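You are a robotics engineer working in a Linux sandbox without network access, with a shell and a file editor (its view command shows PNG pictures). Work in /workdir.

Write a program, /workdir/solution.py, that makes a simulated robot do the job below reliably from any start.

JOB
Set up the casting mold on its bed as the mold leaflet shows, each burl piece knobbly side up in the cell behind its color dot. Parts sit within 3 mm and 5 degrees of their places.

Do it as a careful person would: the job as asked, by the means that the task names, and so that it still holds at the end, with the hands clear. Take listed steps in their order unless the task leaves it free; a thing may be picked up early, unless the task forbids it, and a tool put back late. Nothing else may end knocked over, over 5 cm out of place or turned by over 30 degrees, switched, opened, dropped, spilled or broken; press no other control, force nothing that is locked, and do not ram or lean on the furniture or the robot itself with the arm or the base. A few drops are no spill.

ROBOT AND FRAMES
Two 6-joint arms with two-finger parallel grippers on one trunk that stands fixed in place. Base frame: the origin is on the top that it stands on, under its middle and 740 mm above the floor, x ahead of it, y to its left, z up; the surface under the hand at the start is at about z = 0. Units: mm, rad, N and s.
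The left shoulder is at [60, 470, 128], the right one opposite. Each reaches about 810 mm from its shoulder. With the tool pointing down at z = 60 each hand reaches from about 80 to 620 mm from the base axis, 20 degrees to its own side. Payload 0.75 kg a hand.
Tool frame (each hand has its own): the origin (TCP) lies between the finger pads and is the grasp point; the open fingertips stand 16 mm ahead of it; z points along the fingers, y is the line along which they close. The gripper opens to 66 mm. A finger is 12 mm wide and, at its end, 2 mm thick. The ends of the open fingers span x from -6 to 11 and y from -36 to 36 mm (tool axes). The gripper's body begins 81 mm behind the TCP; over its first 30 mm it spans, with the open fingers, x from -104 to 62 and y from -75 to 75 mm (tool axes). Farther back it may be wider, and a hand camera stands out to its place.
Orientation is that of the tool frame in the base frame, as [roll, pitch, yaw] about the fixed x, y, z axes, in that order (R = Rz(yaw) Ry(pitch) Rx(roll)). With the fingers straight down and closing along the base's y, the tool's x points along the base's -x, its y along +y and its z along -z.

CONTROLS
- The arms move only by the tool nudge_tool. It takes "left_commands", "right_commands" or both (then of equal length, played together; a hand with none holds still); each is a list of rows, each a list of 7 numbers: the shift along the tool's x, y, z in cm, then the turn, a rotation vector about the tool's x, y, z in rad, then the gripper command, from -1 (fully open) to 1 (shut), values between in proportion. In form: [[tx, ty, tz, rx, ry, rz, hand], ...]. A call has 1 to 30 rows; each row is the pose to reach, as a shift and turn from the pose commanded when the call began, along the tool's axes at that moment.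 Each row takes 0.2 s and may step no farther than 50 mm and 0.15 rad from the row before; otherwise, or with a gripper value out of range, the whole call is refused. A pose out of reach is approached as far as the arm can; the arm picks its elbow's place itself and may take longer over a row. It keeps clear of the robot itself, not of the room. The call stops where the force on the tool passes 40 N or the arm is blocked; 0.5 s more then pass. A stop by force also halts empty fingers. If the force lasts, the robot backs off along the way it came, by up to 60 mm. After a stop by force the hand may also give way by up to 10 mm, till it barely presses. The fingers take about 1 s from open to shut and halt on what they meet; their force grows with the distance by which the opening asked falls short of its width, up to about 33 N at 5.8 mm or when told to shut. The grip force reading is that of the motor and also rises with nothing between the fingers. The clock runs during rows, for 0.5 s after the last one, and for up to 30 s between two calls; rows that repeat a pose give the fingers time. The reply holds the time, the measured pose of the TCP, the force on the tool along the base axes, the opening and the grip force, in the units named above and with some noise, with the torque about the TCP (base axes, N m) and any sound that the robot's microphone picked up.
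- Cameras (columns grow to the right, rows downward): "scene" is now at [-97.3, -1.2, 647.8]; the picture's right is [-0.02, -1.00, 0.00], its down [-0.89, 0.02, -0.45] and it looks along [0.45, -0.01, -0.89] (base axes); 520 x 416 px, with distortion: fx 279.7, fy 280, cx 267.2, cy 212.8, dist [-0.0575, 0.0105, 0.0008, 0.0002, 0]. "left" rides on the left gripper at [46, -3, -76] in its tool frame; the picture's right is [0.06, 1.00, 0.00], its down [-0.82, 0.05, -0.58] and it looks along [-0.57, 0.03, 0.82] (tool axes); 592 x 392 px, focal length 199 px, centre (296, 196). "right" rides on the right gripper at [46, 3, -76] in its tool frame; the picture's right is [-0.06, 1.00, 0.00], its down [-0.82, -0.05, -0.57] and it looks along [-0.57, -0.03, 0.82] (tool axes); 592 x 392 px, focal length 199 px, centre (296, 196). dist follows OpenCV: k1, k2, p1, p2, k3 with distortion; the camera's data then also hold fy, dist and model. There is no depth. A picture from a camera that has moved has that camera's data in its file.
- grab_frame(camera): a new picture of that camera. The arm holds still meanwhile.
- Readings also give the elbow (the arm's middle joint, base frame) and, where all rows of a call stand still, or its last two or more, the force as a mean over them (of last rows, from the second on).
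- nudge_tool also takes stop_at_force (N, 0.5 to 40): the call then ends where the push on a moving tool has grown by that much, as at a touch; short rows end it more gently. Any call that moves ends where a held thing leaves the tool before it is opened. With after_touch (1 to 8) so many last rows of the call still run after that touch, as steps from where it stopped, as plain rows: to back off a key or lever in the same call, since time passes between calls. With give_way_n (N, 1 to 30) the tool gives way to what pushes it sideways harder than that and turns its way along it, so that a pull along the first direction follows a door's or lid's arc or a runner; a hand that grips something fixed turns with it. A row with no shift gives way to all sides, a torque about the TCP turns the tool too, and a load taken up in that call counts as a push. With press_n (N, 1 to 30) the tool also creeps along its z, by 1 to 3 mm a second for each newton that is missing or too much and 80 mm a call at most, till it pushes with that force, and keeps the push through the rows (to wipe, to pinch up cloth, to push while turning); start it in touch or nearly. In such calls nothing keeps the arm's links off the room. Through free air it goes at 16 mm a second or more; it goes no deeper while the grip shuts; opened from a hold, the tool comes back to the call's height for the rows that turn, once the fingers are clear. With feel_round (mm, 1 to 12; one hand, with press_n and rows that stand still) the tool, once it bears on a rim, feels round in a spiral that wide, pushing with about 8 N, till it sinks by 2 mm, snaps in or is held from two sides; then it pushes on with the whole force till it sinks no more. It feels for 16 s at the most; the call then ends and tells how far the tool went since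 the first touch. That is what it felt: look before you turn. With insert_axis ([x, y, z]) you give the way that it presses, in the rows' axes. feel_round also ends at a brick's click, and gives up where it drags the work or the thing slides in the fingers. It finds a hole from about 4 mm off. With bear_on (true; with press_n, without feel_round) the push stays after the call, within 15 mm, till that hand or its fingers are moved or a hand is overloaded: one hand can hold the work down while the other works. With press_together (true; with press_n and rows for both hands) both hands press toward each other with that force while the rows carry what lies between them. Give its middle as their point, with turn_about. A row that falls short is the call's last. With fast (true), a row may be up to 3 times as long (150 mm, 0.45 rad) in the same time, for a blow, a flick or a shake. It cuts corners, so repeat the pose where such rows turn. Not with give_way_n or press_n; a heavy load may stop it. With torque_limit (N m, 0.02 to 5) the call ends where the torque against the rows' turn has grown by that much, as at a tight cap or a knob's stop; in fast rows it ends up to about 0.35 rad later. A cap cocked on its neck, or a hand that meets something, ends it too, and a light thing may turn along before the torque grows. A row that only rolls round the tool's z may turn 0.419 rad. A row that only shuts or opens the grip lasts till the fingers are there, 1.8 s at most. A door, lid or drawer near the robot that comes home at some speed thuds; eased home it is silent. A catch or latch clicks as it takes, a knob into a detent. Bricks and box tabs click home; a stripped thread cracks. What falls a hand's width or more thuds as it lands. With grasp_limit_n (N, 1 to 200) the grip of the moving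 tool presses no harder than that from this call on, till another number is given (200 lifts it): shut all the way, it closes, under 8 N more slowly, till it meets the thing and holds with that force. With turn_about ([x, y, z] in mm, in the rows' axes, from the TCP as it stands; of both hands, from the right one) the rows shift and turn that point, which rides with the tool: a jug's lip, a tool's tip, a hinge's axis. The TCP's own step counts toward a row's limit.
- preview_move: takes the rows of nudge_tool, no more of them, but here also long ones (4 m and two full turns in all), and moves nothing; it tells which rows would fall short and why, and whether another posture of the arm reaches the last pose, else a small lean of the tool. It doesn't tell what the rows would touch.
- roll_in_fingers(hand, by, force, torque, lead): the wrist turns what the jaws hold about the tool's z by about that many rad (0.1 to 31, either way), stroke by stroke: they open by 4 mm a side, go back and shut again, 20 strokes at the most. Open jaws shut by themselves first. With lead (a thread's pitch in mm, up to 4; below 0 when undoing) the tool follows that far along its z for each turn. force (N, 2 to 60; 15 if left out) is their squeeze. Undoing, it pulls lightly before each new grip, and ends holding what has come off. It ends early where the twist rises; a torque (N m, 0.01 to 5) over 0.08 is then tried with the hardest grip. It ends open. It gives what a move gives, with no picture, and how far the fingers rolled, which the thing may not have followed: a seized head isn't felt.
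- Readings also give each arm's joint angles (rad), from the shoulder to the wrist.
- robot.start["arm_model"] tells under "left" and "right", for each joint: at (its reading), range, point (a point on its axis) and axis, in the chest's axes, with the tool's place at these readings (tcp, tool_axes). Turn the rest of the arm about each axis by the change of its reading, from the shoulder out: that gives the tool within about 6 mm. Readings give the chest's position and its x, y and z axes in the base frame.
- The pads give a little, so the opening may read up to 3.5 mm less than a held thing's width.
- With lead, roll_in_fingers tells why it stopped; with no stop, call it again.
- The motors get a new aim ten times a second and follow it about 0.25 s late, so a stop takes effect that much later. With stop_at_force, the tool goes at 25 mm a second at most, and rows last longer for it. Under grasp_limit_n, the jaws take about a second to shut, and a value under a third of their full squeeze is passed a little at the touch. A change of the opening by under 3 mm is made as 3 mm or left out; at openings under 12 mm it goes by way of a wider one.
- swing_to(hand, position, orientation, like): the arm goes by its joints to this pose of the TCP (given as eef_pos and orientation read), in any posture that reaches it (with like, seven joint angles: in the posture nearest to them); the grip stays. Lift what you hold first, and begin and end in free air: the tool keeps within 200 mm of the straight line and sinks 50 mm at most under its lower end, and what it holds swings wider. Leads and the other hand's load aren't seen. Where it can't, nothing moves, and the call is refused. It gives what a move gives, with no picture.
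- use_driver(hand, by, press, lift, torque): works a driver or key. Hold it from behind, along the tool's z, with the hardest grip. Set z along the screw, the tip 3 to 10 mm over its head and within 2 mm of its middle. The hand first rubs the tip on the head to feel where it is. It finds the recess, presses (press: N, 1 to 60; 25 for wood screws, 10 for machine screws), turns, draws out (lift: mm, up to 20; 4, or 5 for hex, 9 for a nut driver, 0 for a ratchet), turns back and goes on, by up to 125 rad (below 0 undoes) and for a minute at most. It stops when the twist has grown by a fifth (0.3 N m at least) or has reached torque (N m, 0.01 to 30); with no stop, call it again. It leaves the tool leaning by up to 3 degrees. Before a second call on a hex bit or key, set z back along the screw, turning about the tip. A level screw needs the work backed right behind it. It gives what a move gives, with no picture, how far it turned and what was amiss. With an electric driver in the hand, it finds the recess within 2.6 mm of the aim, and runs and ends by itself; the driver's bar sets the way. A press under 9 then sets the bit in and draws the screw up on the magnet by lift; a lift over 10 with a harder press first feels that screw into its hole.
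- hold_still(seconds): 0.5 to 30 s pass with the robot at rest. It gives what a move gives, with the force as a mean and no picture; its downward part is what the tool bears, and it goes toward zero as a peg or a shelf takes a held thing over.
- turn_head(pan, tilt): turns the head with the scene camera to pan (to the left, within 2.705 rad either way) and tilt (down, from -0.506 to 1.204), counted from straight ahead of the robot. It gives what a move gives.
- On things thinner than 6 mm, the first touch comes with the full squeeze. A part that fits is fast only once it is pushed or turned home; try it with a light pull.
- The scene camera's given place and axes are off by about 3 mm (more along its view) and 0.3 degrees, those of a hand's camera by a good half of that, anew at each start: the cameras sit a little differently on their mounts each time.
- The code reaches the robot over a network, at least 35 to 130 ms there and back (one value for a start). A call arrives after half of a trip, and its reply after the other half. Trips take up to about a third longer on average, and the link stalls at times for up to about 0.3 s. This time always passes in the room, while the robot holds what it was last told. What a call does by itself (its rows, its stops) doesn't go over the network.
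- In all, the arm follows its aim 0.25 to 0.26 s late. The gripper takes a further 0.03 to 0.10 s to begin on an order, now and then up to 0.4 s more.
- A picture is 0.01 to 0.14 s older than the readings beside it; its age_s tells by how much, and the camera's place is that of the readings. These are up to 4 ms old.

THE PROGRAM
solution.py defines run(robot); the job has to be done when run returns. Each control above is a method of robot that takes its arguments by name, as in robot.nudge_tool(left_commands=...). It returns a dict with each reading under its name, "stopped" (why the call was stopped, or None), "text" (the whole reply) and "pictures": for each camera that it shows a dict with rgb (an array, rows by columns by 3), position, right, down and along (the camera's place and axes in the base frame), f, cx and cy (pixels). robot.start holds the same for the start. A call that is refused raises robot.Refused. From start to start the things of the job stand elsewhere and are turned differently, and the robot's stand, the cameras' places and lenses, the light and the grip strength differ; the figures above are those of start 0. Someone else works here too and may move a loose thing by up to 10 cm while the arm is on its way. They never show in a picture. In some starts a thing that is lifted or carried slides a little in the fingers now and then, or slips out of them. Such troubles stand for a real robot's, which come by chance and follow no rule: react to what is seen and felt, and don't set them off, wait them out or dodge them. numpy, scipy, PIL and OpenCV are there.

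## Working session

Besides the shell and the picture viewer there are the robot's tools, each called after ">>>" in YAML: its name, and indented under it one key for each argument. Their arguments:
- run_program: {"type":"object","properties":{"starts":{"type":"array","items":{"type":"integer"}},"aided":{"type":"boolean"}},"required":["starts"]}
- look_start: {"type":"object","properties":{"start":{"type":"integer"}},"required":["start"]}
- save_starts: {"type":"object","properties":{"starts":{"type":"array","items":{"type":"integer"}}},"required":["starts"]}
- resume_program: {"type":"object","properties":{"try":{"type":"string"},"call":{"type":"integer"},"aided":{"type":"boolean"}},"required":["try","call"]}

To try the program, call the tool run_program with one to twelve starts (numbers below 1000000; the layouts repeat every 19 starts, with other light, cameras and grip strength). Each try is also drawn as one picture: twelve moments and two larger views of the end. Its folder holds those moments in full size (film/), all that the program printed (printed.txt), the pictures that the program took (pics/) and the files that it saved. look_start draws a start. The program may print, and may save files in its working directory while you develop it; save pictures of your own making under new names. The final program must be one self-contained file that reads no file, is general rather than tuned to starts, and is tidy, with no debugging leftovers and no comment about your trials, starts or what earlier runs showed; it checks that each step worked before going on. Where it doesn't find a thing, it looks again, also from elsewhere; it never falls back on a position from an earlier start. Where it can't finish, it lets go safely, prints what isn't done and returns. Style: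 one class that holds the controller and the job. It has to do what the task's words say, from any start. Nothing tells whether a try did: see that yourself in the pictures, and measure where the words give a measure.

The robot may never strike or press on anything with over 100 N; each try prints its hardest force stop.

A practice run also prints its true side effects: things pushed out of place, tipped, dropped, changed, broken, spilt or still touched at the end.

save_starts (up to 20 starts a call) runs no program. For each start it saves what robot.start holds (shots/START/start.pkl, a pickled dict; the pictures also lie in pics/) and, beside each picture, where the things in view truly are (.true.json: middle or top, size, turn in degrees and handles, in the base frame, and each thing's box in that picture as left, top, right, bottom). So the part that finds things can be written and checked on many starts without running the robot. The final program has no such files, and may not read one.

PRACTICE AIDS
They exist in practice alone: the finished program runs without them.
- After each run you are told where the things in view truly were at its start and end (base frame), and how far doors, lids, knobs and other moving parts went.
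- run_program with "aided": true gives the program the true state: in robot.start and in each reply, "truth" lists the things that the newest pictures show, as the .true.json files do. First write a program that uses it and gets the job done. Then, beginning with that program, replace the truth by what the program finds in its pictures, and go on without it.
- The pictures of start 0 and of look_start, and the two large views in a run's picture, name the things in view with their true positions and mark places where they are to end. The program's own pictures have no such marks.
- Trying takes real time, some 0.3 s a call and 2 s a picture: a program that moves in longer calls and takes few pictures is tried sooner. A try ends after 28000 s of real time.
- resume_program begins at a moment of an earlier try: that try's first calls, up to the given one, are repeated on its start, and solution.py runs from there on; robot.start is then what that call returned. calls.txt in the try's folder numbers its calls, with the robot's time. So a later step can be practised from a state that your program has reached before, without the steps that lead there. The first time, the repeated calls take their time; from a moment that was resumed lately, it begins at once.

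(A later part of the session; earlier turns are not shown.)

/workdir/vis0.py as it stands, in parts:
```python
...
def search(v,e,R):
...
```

View /workdir/runs/046_start104/film.png

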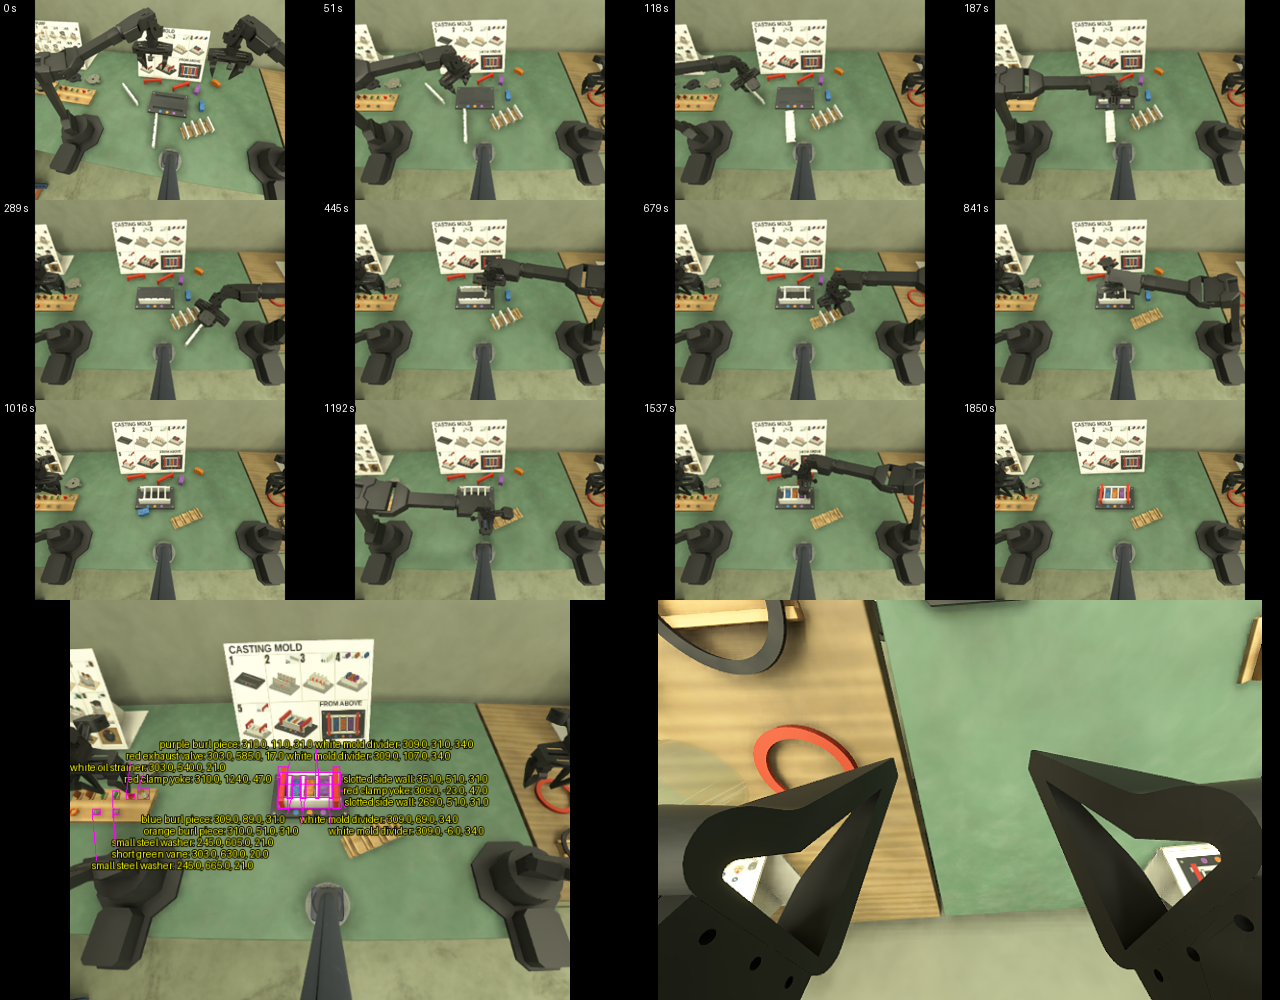

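```bash
cd /workdir; cat seg2.sh; ls runs/046_start111/dbg | tail -50 | tr '\n' ' '; grep -v creep runs/046_start111/dbg.txt | awk -F'[][ ]' '$2>=905' | grep -v "  cal\|descend" | cut -c1-210 | head -70; find . -name log.pkl | wc -l
```

```text
#!/bin/bash
# usage: seg2.sh RUN a b [width] : the main lines of dbg.txt between two calls
awk -v a=$2 -v b=$3 '{n=substr($1,2)+0} n>=a && n<=b' runs/$1/dbg.txt | grep -v "creep\|descend\|  cal \|  held\|TAP\|withdraw\|SPLAY\|ASKEW\|CHECKED.*True" | cut -c1-${4:-170} | sed 's/ [0-9]*s\]/]/'
0823_id.jpg 0823_left.jpg 0827_id.jpg 0827_left.jpg 0842_left.jpg 0849_left.jpg 0897_left.jpg 0897_seat.jpg 0900_id.jpg 0900_left.jpg 0904_id.jpg 0904_left.jpg 0926_left.jpg 0934_left.jpg 0964_left.jpg 0972_left.jpg 1016_left.jpg 1016_seat.jpg 1019_left.jpg 1019_seat.jpg 1024_scene.jpg 1027_left.jpg 1027_seat.jpg 1031_id.jpg 1031_right.jpg 1035_id.jpg 1035_left.jpg 1052_scene.jpg 1056_left.jpg 1056_seat.jpg 1060_right.jpg 1060_seat.jpg 1063_id.jpg 1063_right.jpg 1066_right.jpg 1066_seat.jpg 1070_id.jpg 1070_left.jpg 1073_left.jpg 1076_id.jpg 1076_left.jpg 1091_scene.jpg 1095_left.jpg 1095_seat.jpg 1098_id.jpg 1098_left.jpg 1101_left.jpg 1101_seat.jpg 1104_left.jpg 1104_seat.jpg [919 1453s]   grip left 12.8 of 13.6 [ 0.2  1.  -2.9 -0.1 -0.2  0.4]
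[926 1468s]   SLID yoke ['100/115', '111/119'] change [-2.1  1.4  0.5] 
[934 1478s]   SLID yoke ['103/119', '115/124'] change [-4.   3.1  0. ] 
[949 1502s] FEEL right yoke (0, 0) False
[949 1502s] withdraw
[964 1523s]   held yoke ['113/124', '114/124'] change [-0.5 -0.1 -0.1] 
[972 1532s]   held yoke ['115/124', '116/124'] change [-0.1  0.  -0.1] 
[1003 1581s]   TAP 9 calls 2.0 6.1 6.2 9.7 -0.2 -0.2 => 1.6 6.4 0.6 9.5 -0.2 0.1
[1007 1589s] FEEL right yoke (0.4, 0) True
[1016 1599s]   ASKEW right yoke False ['0.27', '0.33', '0.34']
[1016 1599s] SEATED right yoke False ['47/164', '18/70']  [2.13 2.37 0.38 0.71 0.1  0.23]
[1019 1601s]   ASKEW right yoke False ['0.35', '0.38', '0.39']
[1019 1601s] SEATED right yoke False ['45/128', '42/219']  [2.13 2.37 0.38 0.71 0.1  0.23]
[1019 1601s] RECOVER the right yoke is not in its seat 
[1024 1613s] survey [311.05  46.14] [('yoke', ([309, -29, 47], 1))]
[1027 1618s] CHECKED near wall True ['110/122', '111/122']  [ 0.51  0.43 -0.36  0.16  0.06 -0.06]
[1027 1618s] CHECKED far wall True ['82/85', '83/86']  [ 0.03 -0.1  -0.4  -0.63 -0.    0.07]
[1027 1618s] CHECKED divider 1 True ['41/48', '47/51']  [-0.   -1.27 -0.02 -0.58  0.01  0.12]
[1027 1618s] CHECKED divider 2 True ['41/48', '42/47']  [ 0.   -0.42 -0.05 -0.59 -0.02 -0.25]
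[1027 1618s] CHECKED divider 3 True ['24/25', '24/25']  [ 0.    0.08 -0.04  0.51 -0.    0.16]
[1027 1618s] CHECKED divider 4 True ['32/34', '33/33']  [-0.    0.14 -0.04  0.51  0.    0.02]
[1027 1618s] CHECKED blue burl piece True ['64/84', '68/72'] 0.88 [ 0.14 -0.45  0.03  0.   -0.    1.96]
[1027 1618s] CHECKED orange burl piece True ['16/21', '16/17'] 0.86 [ 1.13 -0.17  0.02 -0.   -0.    1.82]
[1027 1618s] CHECKED purple burl piece True ['17/19', '31/34'] 0.92 [-0.22  0.67  0.03 -0.    0.    0.85]
[1027 1618s] CHECKED left yoke True ['158/201', '155/180']  [ 0.72 -1.08 -0.2  -0.04  0.04 -0.12]
[1027 1618s] plan yoke [309. -29.] right FALLEN cost 30 lean 0 w 13.6 0.1s
[1031 1627s]   ident yoke True 18 ['150/190', '151/227', '139/231'] [  1.99 -11.59   4.83 -25.63   0.91  -0.33] z 31.6 up [ 0.85 25.42 51.35]
[1031 1627s] plan yoke [311. -41.] left FALLEN cost inf lean 0 w 13.6 0.1s
[1031 1627s] APART
[1031 1627s] plan yoke [312. 118.] left FALLEN cost 29 lean 0 w 13.6 0.1s
[1031 1627s] plan yoke [312. 118.] left FALLEN cost 29 lean 0 w 13.6 0.1s
[1035 1636s]   ident yoke True 2 ['98/116', '55/137'] [-1.24  0.23  0.06  0.    0.01 -0.17] z 26.3 up [ 0.04  0.04 57.3 ]
[1047 1658s]   grip left 25.0 of 13.6 [-1.5 -4.  -0.2 -1.1 -0.5 -0. ]
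[1047 1658s] RECOVER the fingers missed the yoke 
[1052 1666s] survey [311.05  46.14] [('yoke', ([319, -26, 34], 1)), ('yoke', ([311, 118, 46], 1))]
[1056 1672s] CHECKED near wall True ['108/135', '111/135']  [ 0.51  0.43 -0.36  0.16  0.06 -0.06]
[1056 1672s] CHECKED far wall True ['74/80', '77/83']  [ 0.03 -0.1  -0.4  -0.63 -0.    0.07]
[1056 1672s] CHECKED divider 1 True ['39/46', '41/46']  [-0.   -1.27 -0.02 -0.58  0.01  0.12]
[1056 1672s] CHECKED divider 2 True ['39/47', '40/47']  [ 0.   -0.42 -0.05 -0.59 -0.02 -0.25]
[1056 1672s] CHECKED divider 3 True ['20/24', '22/25']  [ 0.    0.08 -0.04  0.51 -0.    0.16]
[1056 1672s] CHECKED divider 4 False ['21/39', '20/37']  [-0.    0.14 -0.04  0.51  0.    0.02]
[1056 1672s] CHECKED blue burl piece True ['61/86', '52/55'] 0.87 [ 0.14 -0.45  0.03  0.   -0.    1.96]
[1056 1672s] CHECKED orange burl piece True ['15/22', '14/15'] 0.87 [ 1.13 -0.17  0.02 -0.   -0.    1.82]
[1056 1672s] CHECKED purple burl piece True ['19/23', '31/35'] 0.92 [-0.22  0.67  0.03 -0.    0.    0.85]
[1060 1682s] CHECKED divider 4 True ['38/41', '38/41']  [-0.    0.14 -0.04  0.51  0.    0.02]
[1060 1682s] plan yoke [319. -26.] left FALLEN cost inf lean 0 w 13.6 0.1s
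[1063 1684s]   ident yoke True 20 ['122/144', '107/125', '88/120'] [-7.34 -0.39 12.1   0.41  1.06 -0.07] z 26.2 up [ 1.05 -0.41 57.29]
[1066 1687s]   ASKEW right yoke False ['0.80', '0.65', '0.59']
[1066 1687s] SEATED right yoke True ['150/185', '160/191']  [ 0.8   0.47 -0.19 -0.14  0.34 -0.41]
[1066 1687s] plan yoke [311. 118.] left FALLEN cost 29 lean 0 w 13.6 0.1s
[1070 1695s]   ident yoke True 2 ['107/119', '61/120'] [-0.    0.88  0.04  0.   -0.    0.13] z 26.3 up [ 0.04  0.04 57.3 ]
[1073 1697s]   ASKEW left yoke True ['0.64', '0.68', '0.59']
[1073 1697s] plan yoke [311. 119.] left FALLEN cost 28 lean 0 w 13.6 0.1s
[1076 1699s]   ident yoke True 2 ['98/117', '53/121'] [-0.13 -0.14  0.06  0.    0.01  0.05] z 26.4 up [ 0.05  0.03 57.3 ]
[1086 1718s]   grip left 25.0 of 13.6 [-1.9 -4.7  0.3 -0.9  0.1  0.3]
[1086 1718s] RECOVER the fingers missed the yoke 
[1091 1726s] survey [311.05  46.14] [('yoke', ([311, 119, 46], 1))]
[1095 1732s] CHECKED near wall True ['108/122', '108/121']  [ 0.51  0.43 -0.36  0.16  0.06 -0.06]
[1095 1732s] CHECKED far wall True ['80/84', '81/85']  [ 0.03 -0.1  -0.4  -0.63 -0.    0.07]
[1095 1732s] CHECKED divider 1 True ['40/46', '42/46']  [-0.   -1.27 -0.02 -0.58  0.01  0.12]
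[1095 1732s] CHECKED divider 2 True ['41/48', '41/47']  [ 0.   -0.42 -0.05 -0.59 -0.02 -0.25]
[1095 1732s] CHECKED divider 3 True ['23/26', '24/26']  [ 0.    0.08 -0.04  0.51 -0.    0.16]
[1095 1732s] CHECKED divider 4 True ['21/36', '37/38']  [-0.    0.14 -0.04  0.51  0.    0.02]
[1095 1732s] CHECKED blue burl piece True ['60/86', '67/72'] 0.87 [ 0.14 -0.45  0.03  0.   -0.    1.96]
[1095 1732s] CHECKED orange burl piece True ['14/22', '15/17'] 0.86 [ 1.13 -0.17  0.02 -0.   -0.    1.82]
[1095 1732s] CHECKED purple burl piece True ['19/24', '30/35'] 0.92 [-0.22  0.67  0.03 -0.    0.    0.85]
[1095 1732s] CHECKED right yoke True ['102/122', '113/128']  [ 0.8   0.47 -0.19 -0.14  0.34 -0.41]
[1095 1732s] plan yoke [311. 119.] left FALLEN cost 27 lean 0 w 13.6 0.1s
[1098 1735s]   ident yoke True 2 ['109/123', '54/120'] [-0.08 -0.26  0.05  0.   -0.01  0.11] z 26.4 up [ 0.04  0.03 57.3 ]
[1101 1737s]   ASKEW left yoke False ['0.71', '0.65', '0.63']
31
```

```bash
cd /workdir; awk '{n=substr($1,2)+0} n>=919 && n<=1016' runs/046_start111/dbg.txt | cut -c1-130 | sed 's/ [0-9]*s\]/]/' | grep -v "^\[9[5-7]" | head -110
```

```text
[919]   grip left 12.8 of 13.6 [ 0.2  1.  -2.9 -0.1 -0.2  0.4]
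[926]   cal left True 356/429 [ 1.71 -1.4   0.54  0.08  0.18 -0.04]
[926]   SLID yoke ['100/115', '111/119'] change [-2.1  1.4  0.5] 
[927]    descend (35,) {}
[928]     creep -1.0 -0.6 -2.0 0.0 0.0 -0.2 -> -1.5 5.3 47.8 9.8 -0.0 0.2 load -2.0
[929]     creep -1.1 -0.3 -2.0 0.0 0.0 0.0 -> -1.6 6.2 45.9 9.8 -0.1 0.2 load -0.8
[930]     creep -1.1 0.3 -2.0 0.0 0.0 0.0 -> -1.5 7.7 45.8 10.2 -0.0 0.2 load 2.2
[931]     creep -1.1 1.3 -2.0 0.3 0.0 -0.2 -> -1.0 6.5 42.7 9.9 -0.1 0.1 load 0.8
[932]     creep -0.7 0.5 -2.0 0.0 0.0 0.0 -> -0.5 6.6 42.3 9.9 -0.1 -0.0 load 1.9
[933]     creep -0.3 0.6 -1.9 0.0 0.0 0.0 -> 0.6 5.3 38.2 9.7 -0.1 0.0 load 1.3
[934]   cal left True 401/471 [ 0.52 -0.47 -0.41  0.16  0.14  0.07]
[934]   SLID yoke ['103/119', '115/124'] change [-4.   3.1  0. ] 
[934]    descend (1.5,) {'stride': 1.5}
[935]     creep 2.2 0.0 -1.5 0.0 0.0 0.0 -> 3.2 6.6 34.0 10.0 0.0 -0.3 load 1.2
[936]     creep 2.2 0.6 -1.5 0.0 0.0 0.2 -> 2.1 6.8 32.8 10.1 -0.0 -0.1 load 1.3
[937]     creep 1.5 0.7 -1.5 0.0 0.0 0.0 -> 0.4 7.1 31.9 10.2 0.1 0.1 load 0.9
[938]     creep 0.3 0.9 -1.5 0.4 0.0 0.0 -> 0.3 6.1 30.1 10.2 0.1 -0.0 load 1.4
[939]     creep 0.2 0.0 -1.5 0.0 0.0 0.0 -> -0.0 5.4 28.7 10.0 0.1 -0.1 load 1.1
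[940]     creep 0.0 -0.3 -1.5 0.0 0.0 0.0 -> 0.1 5.1 27.6 10.0 -0.0 -0.1 load 1.2
[941]     creep 0.0 -0.5 -1.5 0.0 0.0 0.0 -> -0.1 5.5 24.5 9.8 0.0 -0.2 load -1.0
[942]     creep 0.0 0.0 -1.5 0.0 0.0 0.0 -> -0.3 5.5 23.9 9.8 0.0 -0.2 load -1.5
[943]     creep 0.0 0.0 -1.5 0.0 0.0 0.0 -> -0.2 5.6 22.3 9.8 0.0 -0.1 load -0.9
[944]     creep 0.0 0.0 -1.5 0.0 0.0 0.0 -> -0.5 5.8 21.1 10.0 0.1 -0.2 load -0.4
[945]     creep -0.3 0.0 -1.5 0.0 0.0 0.2 -> -0.7 5.5 19.9 10.0 0.1 -0.2 load -0.5
[946]     creep -0.5 0.0 -1.5 0.0 0.0 0.2 -> -1.4 5.3 20.0 10.1 0.3 0.5 load 0.1
[947]     creep -0.9 -0.4 -1.5 0.0 0.0 -0.3 -> -1.2 5.6 19.8 10.0 0.2 0.1 load 3.9
[948]     creep -0.8 0.0 -1.5 0.0 0.0 0.0 -> -1.2 5.8 19.8 10.0 0.2 -0.0 load 3.6
[949]     creep -0.8 0.0 -1.5 0.0 0.0 0.0 -> -1.7 6.5 19.2 10.2 0.2 -0.2 load 7.2
[949] FEEL right yoke (0, 0) False
[949] withdraw
[980]     creep 0.0 0.0 -1.5 0.0 0.0 0.2 -> -0.6 4.3 27.3 9.4 -0.4 0.3 load -1.8
[981]     creep -0.5 -0.9 -1.5 0.0 0.0 -0.2 -> -0.8 4.8 27.2 9.6 -0.4 0.6 load -0.7
[982]     creep -0.7 -0.6 -1.5 0.0 0.0 -0.4 -> -0.6 6.0 25.0 9.9 -0.3 0.2 load -0.3
[983]     creep -0.5 0.0 -1.5 0.0 0.0 -0.1 -> -0.4 5.4 23.0 9.9 -0.3 0.1 load -0.2
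[984]     creep -0.4 -0.2 -1.5 0.0 0.0 0.0 -> -0.5 5.5 22.1 9.9 -0.3 0.1 load 0.2
[985]     creep -0.5 0.0 -1.5 0.0 0.0 0.0 -> -0.3 5.7 21.4 10.0 -0.3 0.1 load 0.7
[986]     creep -0.3 0.0 -1.5 0.0 0.0 0.0 -> 0.8 5.7 18.7 9.8 -0.4 0.1 load -1.4
[987]     creep 0.4 0.0 -1.5 0.0 0.0 0.0 -> 0.7 5.6 17.3 9.6 -0.4 0.0 load 0.2
[988]     creep 0.3 0.0 -1.5 0.0 0.0 0.0 -> 1.2 6.4 16.4 9.7 -0.5 -0.1 load -0.7
[989]     creep 0.7 0.5 -1.5 0.0 0.0 0.0 -> 1.4 6.6 15.3 9.7 -0.5 -0.2 load 0.5
[990]     creep 0.8 0.7 -1.5 0.0 0.0 0.2 -> 1.7 7.0 14.7 9.8 -0.5 -0.3 load 1.6
[991]     creep 1.1 0.9 -1.5 0.0 -0.3 0.3 -> 2.0 6.2 11.0 9.6 -0.5 -0.2 load 0.2
[992]     creep 1.3 0.4 -1.5 0.0 0.0 0.2 -> 2.0 5.9 8.4 9.7 -0.2 -0.1 load -0.1
[993]     creep 1.3 0.0 -1.5 0.0 0.0 0.0 -> 2.1 6.1 7.5 9.8 -0.2 -0.2 load 1.1
[994]     creep 1.4 0.3 -0.6 0.0 0.0 0.2 -> 2.0 6.1 6.2 9.7 -0.2 -0.2 load -0.9
[995]     creep 0.0 0.0 -1.0 0.0 0.0 0.0 -> 1.9 6.5 5.9 9.8 -0.2 -0.4 load -0.2
[996]     creep 0.0 0.0 -1.0 0.0 0.0 0.0 -> 2.0 5.7 3.3 9.5 -0.2 -0.1 load -2.0
[997]     creep 0.0 0.0 -1.0 0.0 0.0 0.0 -> 2.2 5.8 2.4 9.4 -0.4 -0.1 load -1.4
[998]     creep 0.0 0.0 -1.0 0.0 0.0 0.0 -> 2.2 5.8 2.1 9.4 -0.4 -0.1 load -1.2
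[999]     creep 0.0 0.0 -1.0 0.0 0.0 0.0 -> 2.2 5.7 1.3 9.3 -0.3 -0.0 load -1.7
[1000]     creep 0.0 0.0 -1.0 0.0 0.0 0.0 -> 2.2 6.0 1.0 9.4 -0.4 -0.1 load 0.6
[1001]     creep 0.0 0.0 -1.0 0.0 0.0 0.0 -> 1.8 6.0 0.7 9.4 -0.3 0.0 load 0.4
[1002]     creep 0.0 0.0 -1.0 0.0 0.0 0.0 -> 1.7 6.3 0.6 9.5 -0.3 0.1 load 3.1
[1003]     creep 0.0 0.0 0.0 0.0 0.0 0.0 -> 1.6 6.4 0.6 9.5 -0.2 0.1 load 2.4
[1003]   TAP 9 calls 2.0 6.1 6.2 9.7 -0.2 -0.2 => 1.6 6.4 0.6 9.5 -0.2 0.1
[1004]     creep 1.1 2.0 -1.5 2.6 0.0 0.0 -> 1.8 5.5 0.5 7.7 -0.2 0.1 load 1.7
[1005]     creep 1.2 1.9 -1.8 3.4 0.0 0.0 -> 1.8 3.8 0.4 4.7 0.1 -0.1 load 2.1
[1006]     creep 1.3 1.6 -1.6 3.3 0.0 0.0 -> 1.8 2.2 0.2 1.5 0.0 -0.3 load 2.6
[1007]     creep 1.3 1.4 -1.5 1.0 0.0 0.2 -> 1.8 1.9 0.1 0.6 0.1 -0.4 load 3.4
[1007] FEEL right yoke (0.4, 0) True
[1007]    descend (2,) {'stride': 3}
[1008]     creep 0.0 0.0 -1.0 0.0 0.0 0.0 -> 1.8 1.9 -0.1 0.6 0.1 -0.5 load 5.5
[1016]   cal left True 483/555 [ 0.31  0.3   0.59  0.04  0.07 -0.09]
[1016]   ASKEW right yoke False ['0.27', '0.33', '0.34']
[1016] SEATED right yoke False ['47/164', '18/70']  [2.13 2.37 0.38 0.71 0.1  0.23]
```

```bash
cd /workdir; python - <<'EOF'
import cv2,numpy as np
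d='runs/046_start111/dbg/'
ims=[cv2.imread(d+n) for n in ('0972_left.jpg','1016_left.jpg','1019_left.jpg','1031_id.jpg')]
ims=[cv2.resize(i,None,fx=.6,fy=.6,interpolation=cv2.INTER_AREA) for i in ims]
cv2.imwrite('tmp/m.png',np.vstack([np.hstack(ims[:2]),np.hstack(ims[2:])]))
EOF
```

```text
(no output)
```

View /workdir/tmp/m.png

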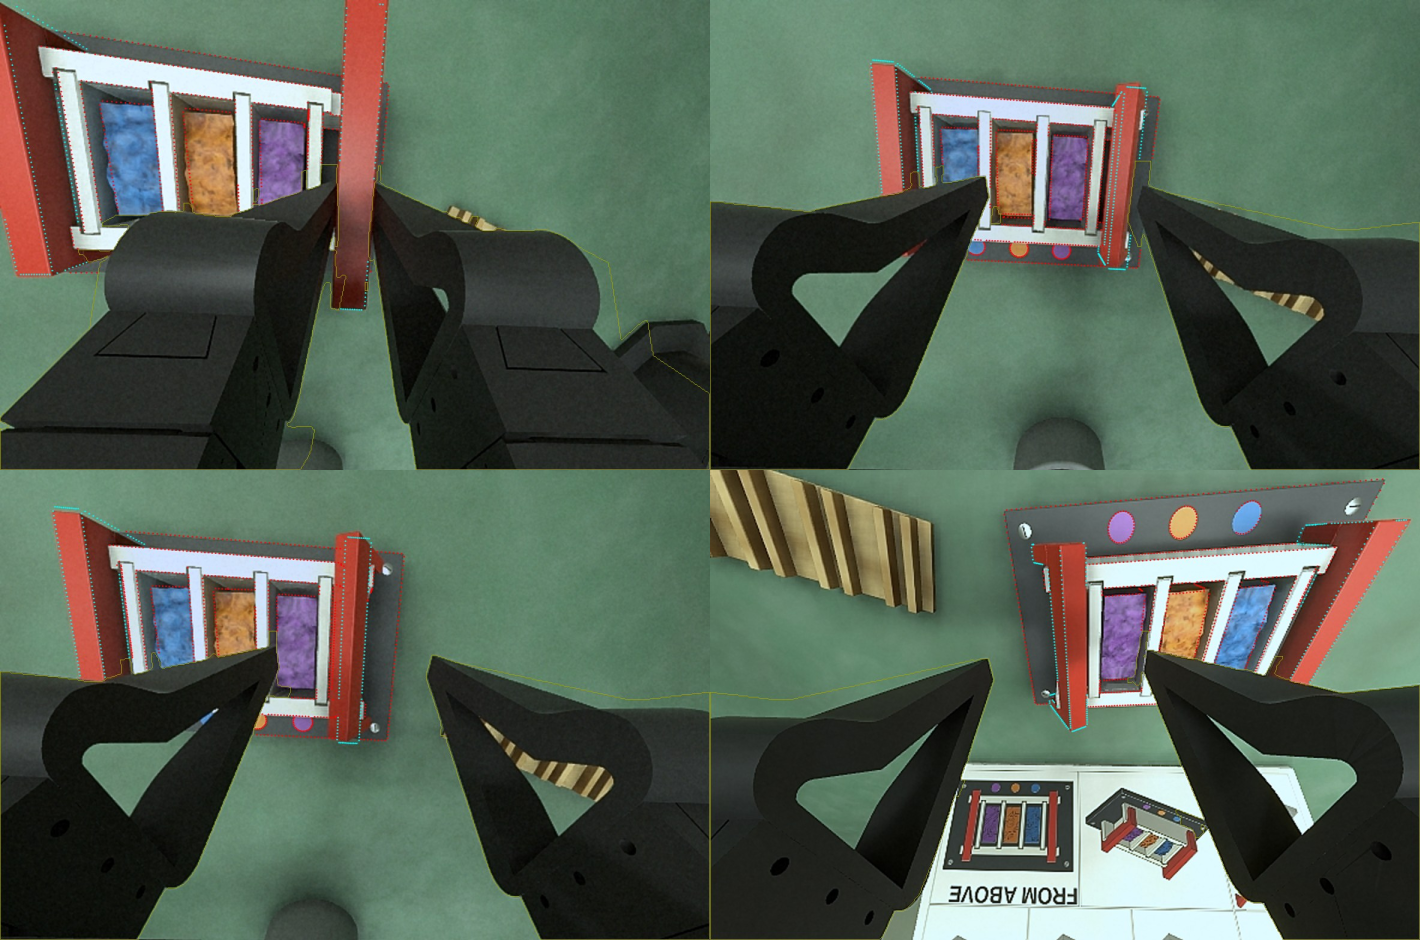

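```bash
cd /workdir; cat > t63.py <<'EOF'
"""all insertions of a kind: slides seen, tap, state at release, outcome"""
import sys,glob,re
kind=sys.argv[1]
for f in sorted(g for r in sys.argv[2:] for g in glob.glob(f'runs/{r}_start*/dbg.txt')):
    lean=None; slid=[]; tap=None; last=None; feel=None
    for l in open(f):
        w=l.split()
        if ' plan ' in l and kind in l: m=re.search(r'lean (-?\d+)',l); lean=m.group(1); slid=[]
        if 'SLID' in l and kind in l: slid.append(l.split('change')[1].split(']')[0].replace('[','').split()[:2])
        if '  TAP' in l: tap=w[3]+'c '+' '.join(l.split('=>')[1].split()[:3])
        if 'creep' in l: last=' '.join(l.split('->')[1].split()[:3])
        if 'FEEL' in l and kind in l:
            feel=w[-1]
            if feel=='False': print(f[5:-8],'lean',lean,'FAIL at',last,'tap',tap,slid)
        if 'descend (1.5' in l: tap=None
        if 'SEATED' in l and kind in l and feel=='True':
            print(f[5:-8],'lean',lean,'tap',tap,'| end',last,'|',[x for x in w if x in('True','False')][0],slid or ''); feel=None
EOF
python t63.py yoke 024 044 046
```

```text
024_start19 lean 0 tap 13c 0.8 3.3 0.1 | end -0.2 -0.3 -0.9 | True 
024_start19 lean 20 tap 11c -0.4 -3.7 2.7 | end 0.8 -0.2 1.2 | True 
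024_start22 lean 0 tap 13c 0.5 3.0 1.2 | end -1.1 -0.4 -0.4 | True 
024_start22 lean 10 tap 11c -0.5 3.2 3.8 | end -1.6 0.6 1.3 | True 
024_start25 lean 0 tap 13c 0.1 -3.6 1.4 | end 0.3 0.2 -0.4 | True 
024_start25 lean 20 tap 16c -0.3 3.8 2.5 | end 0.1 0.2 0.8 | True 
024_start28 lean 20 tap 17c 0.3 3.3 1.5 | end -0.6 -0.4 0.0 | True 
024_start28 lean 30 tap 11c 0.2 3.3 2.6 | end -0.7 0.5 1.3 | True 
024_start32 lean 0 tap 8c 0.1 -4.0 4.8 | end 0.7 0.3 0.3 | True 
024_start33 lean 10 tap 16c 0.8 3.7 1.3 | end 0.1 0.1 -0.4 | True 
024_start33 lean 30 tap 15c 0.9 -4.0 2.4 | end 0.6 0.1 0.9 | True [['1.5', '1.3']]
044_start1 lean 0 tap 16c -0.4 3.9 1.7 | end -0.4 -0.1 -0.0 | True [['0.9', '1.2']]
044_start1 lean 0 tap 19c -1.1 3.9 1.6 | end -0.1 0.9 -0.0 | True 
044_start11 lean 20 tap 15c -0.2 4.0 0.6 | end -0.5 -0.9 -0.9 | True 
044_start11 lean 20 tap 10c -0.1 -4.0 2.9 | end 0.9 -0.1 1.1 | False 
044_start11 lean 10 tap 19c -0.3 4.5 2.9 | end 0.4 0.3 1.3 | True 
044_start4 lean -24 tap 12c -0.2 4.0 3.4 | end 0.2 0.4 1.5 | True 
044_start4 lean 30 tap 15c 0.0 3.5 2.2 | end -0.1 -0.0 0.4 | False 
044_start7 lean 10 tap 18c 1.1 3.1 1.4 | end -0.7 0.8 0.2 | True 
044_start7 lean 0 tap 16c 0.4 4.0 0.8 | end 0.3 -0.1 -0.8 | True 
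046_start100 lean 10 FAIL at -0.3 6.6 8.1 tap None []
046_start100 lean 10 tap 21c 0.6 4.0 3.3 | end -0.4 0.0 1.4 | True 
046_start100 lean 30 tap 12c -0.3 -3.5 2.4 | end 0.7 -0.4 -0.4 | True 
046_start101 lean 0 tap 12c 0.4 -3.7 1.9 | end 0.2 0.1 0.0 | True 
046_start101 lean 20 tap 19c -0.4 3.6 2.0 | end -0.4 0.2 0.4 | True 
046_start102 lean 10 tap 10c -0.4 4.2 1.5 | end -0.3 -0.1 -0.2 | True 
046_start102 lean 0 tap 13c 0.6 -4.1 1.6 | end 0.5 -0.1 -1.7 | True 
046_start103 lean 20 tap 18c 0.3 3.3 2.5 | end 0.1 0.4 0.6 | True 
046_start103 lean 0 tap 12c 0.4 4.6 2.2 | end 0.4 0.4 0.3 | True [['1.7', '1.7']]
046_start104 lean 20 tap 18c 0.2 3.7 1.2 | end -0.5 -0.4 -0.4 | True [['1.7', '0.5']]
046_start104 lean 30 tap 13c 0.0 2.9 2.0 | end -0.9 -0.3 0.5 | True 
046_start105 lean 0 tap 19c 0.4 -4.4 1.2 | end -0.2 0.3 -0.8 | True 
046_start105 lean 10 tap 17c 0.7 2.9 1.4 | end -0.8 -0.3 -0.0 | True 
046_start106 lean 20 tap 18c -0.0 -3.6 1.1 | end 0.2 -0.4 -0.4 | True 
046_start106 lean 30 tap 15c 0.8 4.1 3.4 | end 0.6 0.1 1.7 | True 
046_start107 lean 10 tap 14c 0.4 3.6 2.0 | end -0.5 -0.2 0.6 | True 
046_start107 lean 0 tap 16c 0.1 -3.9 1.6 | end -0.2 -0.3 0.1 | True 
046_start108 lean -12 tap 14c 1.4 3.9 0.8 | end 0.8 0.1 -0.9 | True 
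046_start108 lean -24 tap 14c 0.8 3.9 0.4 | end -0.4 0.6 -1.0 | True [['-3.1', '4.3']]
046_start109 lean 0 tap 12c -0.1 -3.2 1.2 | end 0.5 0.0 -0.1 | True 
046_start109 lean 30 tap 15c 0.6 3.8 1.8 | end 0.5 0.1 0.5 | True 
046_start110 lean 0 tap 14c 0.4 3.9 0.9 | end -0.1 -0.1 -1.0 | True 
046_start110 lean 20 tap 16c 0.6 2.7 2.6 | end -1.4 0.6 1.2 | True 
046_start111 lean 0 tap 13c -0.8 -3.4 0.9 | end 0.2 0.6 -0.7 | True 
046_start111 lean -24 FAIL at -1.7 6.5 19.2 tap None [['-2.1', '1.4'], ['-4.', '3.1']]
046_start111 lean -24 tap 9c 1.6 6.4 0.6 | end 1.8 1.9 -0.1 | False [['-2.1', '1.4'], ['-4.', '3.1']]
```

```bash
cd /workdir; grep -h "ASKEW.*yoke" runs/04[46]_start*/dbg.txt | sed 's/.*yoke//' | tr -d "[]'," | awk '{printf "%s %s/%s/%s; ", substr($1,1,1),$2,$3,$4}'; echo; echo; grep -h "ASKEW.*wall" runs/04[46]_start*/dbg.txt | sed 's/.*wall//' | tr -d "[]'," | awk '{printf "%s %s/%s/%s; ", substr($1,1,1),$2,$3,$4}'; echo; python t63.py wall 046 | cut -c5-110; python t63.py divider 046 | cut -c5-110 | grep -v "True $" 
```

```text
F 0.64/0.51/0.53; F 0.76/0.65/0.55; F 0.59/0.43/0.50; F 0.16/0.24/0.16; F 0.19/0.19/0.16; F 0.83/0.68/0.58; F 0.75/0.62/0.63; F 0.72/0.74/0.61; F 0.87/0.80/0.75; F 0.73/0.51/0.58; F 0.77/0.61/0.72; F 0.78/0.55/0.57; F 0.76/0.61/0.60; F 0.77/0.61/0.62; F 0.73/0.72/0.61; F 0.73/0.47/0.60; F 0.77/0.58/0.59; F 0.69/0.55/0.68; F 0.72/0.55/0.59; F 0.73/0.48/0.62; F 0.77/0.58/0.66; F 0.74/0.60/0.50; F 0.76/0.53/0.59; F 0.65/0.49/0.47; F 0.90/0.76/0.73; F 0.74/0.59/0.69; F 0.72/0.66/0.56; F 0.74/0.53/0.62; F 0.76/0.64/0.69; F 0.72/0.60/0.53; F 0.73/0.54/0.55; F 0.66/0.50/0.49; F 0.71/0.53/0.64; F 0.69/0.61/0.55; F 0.27/0.33/0.34; F 0.35/0.38/0.39; F 0.80/0.65/0.59; T 0.64/0.68/0.59; F 0.71/0.65/0.63; 

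F 0.95/0.78/0.70; F 0.91/0.77/0.74; F 0.69/0.60/0.50; F 0.96/0.76/0.84; F 0.93/0.82/0.71; F 0.94/0.77/0.85; F 0.93/0.87/0.75; F 0.93/0.71/0.82; F 0.93/0.74/0.66; F 0.93/0.66/0.80; F 0.96/0.84/0.75; F 0.96/0.90/0.80; F 0.92/0.85/0.76; F 0.87/0.72/0.77; F 0.85/0.76/0.64; F 0.52/0.47/0.45; F 0.84/0.85/0.76; F 0.88/0.84/0.78; F 0.93/0.77/0.65; F 0.94/0.78/0.71; F 0.94/0.79/0.80; F 0.94/0.79/0.71; F 0.95/0.74/0.79; F 0.96/0.80/0.70; F 0.93/0.70/0.82; F 0.75/0.68/0.77; F 0.86/0.70/0.77; F 0.97/0.79/0.70; F 0.96/0.84/0.86; F 0.65/0.61/0.56; F 0.87/0.69/0.81; F 0.96/0.82/0.75; F 0.94/0.69/0.79; 
start100 lean 10 tap 19c 0.2 1.2 2.5 | end 0.8 0.2 -0.5 | True 
start100 lean 20 tap 20c -0.5 1.4 2.0 | end -0.5 0.3 -0.0 | True 
start101 lean 0 tap 21c 0.2 0.9 0.4 | end 0.6 0.1 -1.0 | True 
start101 lean 0 tap 13c -0.0 1.2 1.7 | end -1.0 0.5 -0.1 | True 
start102 lean 0 tap 15c 0.0 1.0 0.6 | end 0.5 0.6 -0.1 | True 
start102 lean 20 tap 20c 0.1 1.2 2.3 | end -0.9 0.6 0.5 | True 
start103 lean 20 tap 23c -0.1 0.9 1.1 | end 0.7 0.1 -0.5 | True [['1.8', '4.9']]
start103 lean 10 tap 20c 0.1 1.1 3.1 | end 0.8 1.0 0.3 | False 
start104 lean 0 tap 17c -0.3 0.6 0.9 | end 0.5 0.2 -0.4 | True 
start104 lean 30 tap 19c -0.0 1.5 2.3 | end 0.5 0.7 -0.2 | True 
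start105 lean 20 tap 22c -0.6 1.0 0.5 | end 0.9 0.4 -0.7 | True 
start105 lean -24 tap 10c -0.0 1.7 2.0 | end -0.2 0.5 0.0 | True 
start106 lean 30 tap 22c -0.5 1.0 0.7 | end 0.7 1.2 -0.5 | True 
start106 lean 10 FAIL at 1.9 1.9 5.3 tap 12c 2.1 3.3 5.0 []
start106 lean 10 tap 14c 0.5 1.1 1.4 | end 1.3 0.5 -0.4 | True 
start107 lean 20 tap 20c -0.2 0.9 0.2 | end 0.8 0.5 -1.2 | True 
start107 lean 30 tap 17c 0.0 1.1 3.0 | end -0.5 0.3 0.7 | True 
start108 lean 0 tap 18c 0.5 0.9 2.2 | end 0.8 0.7 0.4 | True [['-0.3', '12.7']]
start108 lean 10 tap 17c 0.4 1.3 1.8 | end -0.6 0.7 0.1 | True 
start109 lean 20 tap 20c 1.0 0.8 1.5 | end 1.3 -0.1 -1.3 | True 
start109 lean -24 tap 17c -0.1 1.4 0.5 | end -0.5 0.6 -0.4 | True 
start110 lean 0 tap 11c -1.0 0.7 2.1 | end -0.4 0.7 1.0 | True [['-0.4', '11.']]
start110 lean 20 tap 16c -0.5 1.1 4.1 | end -0.7 0.0 0.5 | True [['1.3', '3.9']]
start111 lean 0 tap 21c -0.5 1.2 2.7 | end 0.7 0.3 -0.9 | True 
start111 lean 20 tap 20c -0.4 1.1 3.1 | end -1.0 -0.2 0.4 | True 
start102 lean 0 tap 18c -0.3 -0.0 34.4 | end -0.2 -0.6 0.0 | True [['2.3', '3.5']]
start102 lean 0 tap 11c -1.0 -1.8 34.4 | end 0.0 -0.2 0.7 | True [['1.6', '2.7']]
start107 lean 10 tap 10c 1.5 1.6 34.0 | end -0.3 -0.2 0.6 | True [['1.2', '2.1']]
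start108 lean 0 tap 17c 0.8 -0.3 34.6 | end 0.3 -0.0 0.2 | True [['2.2', '4.']]
```

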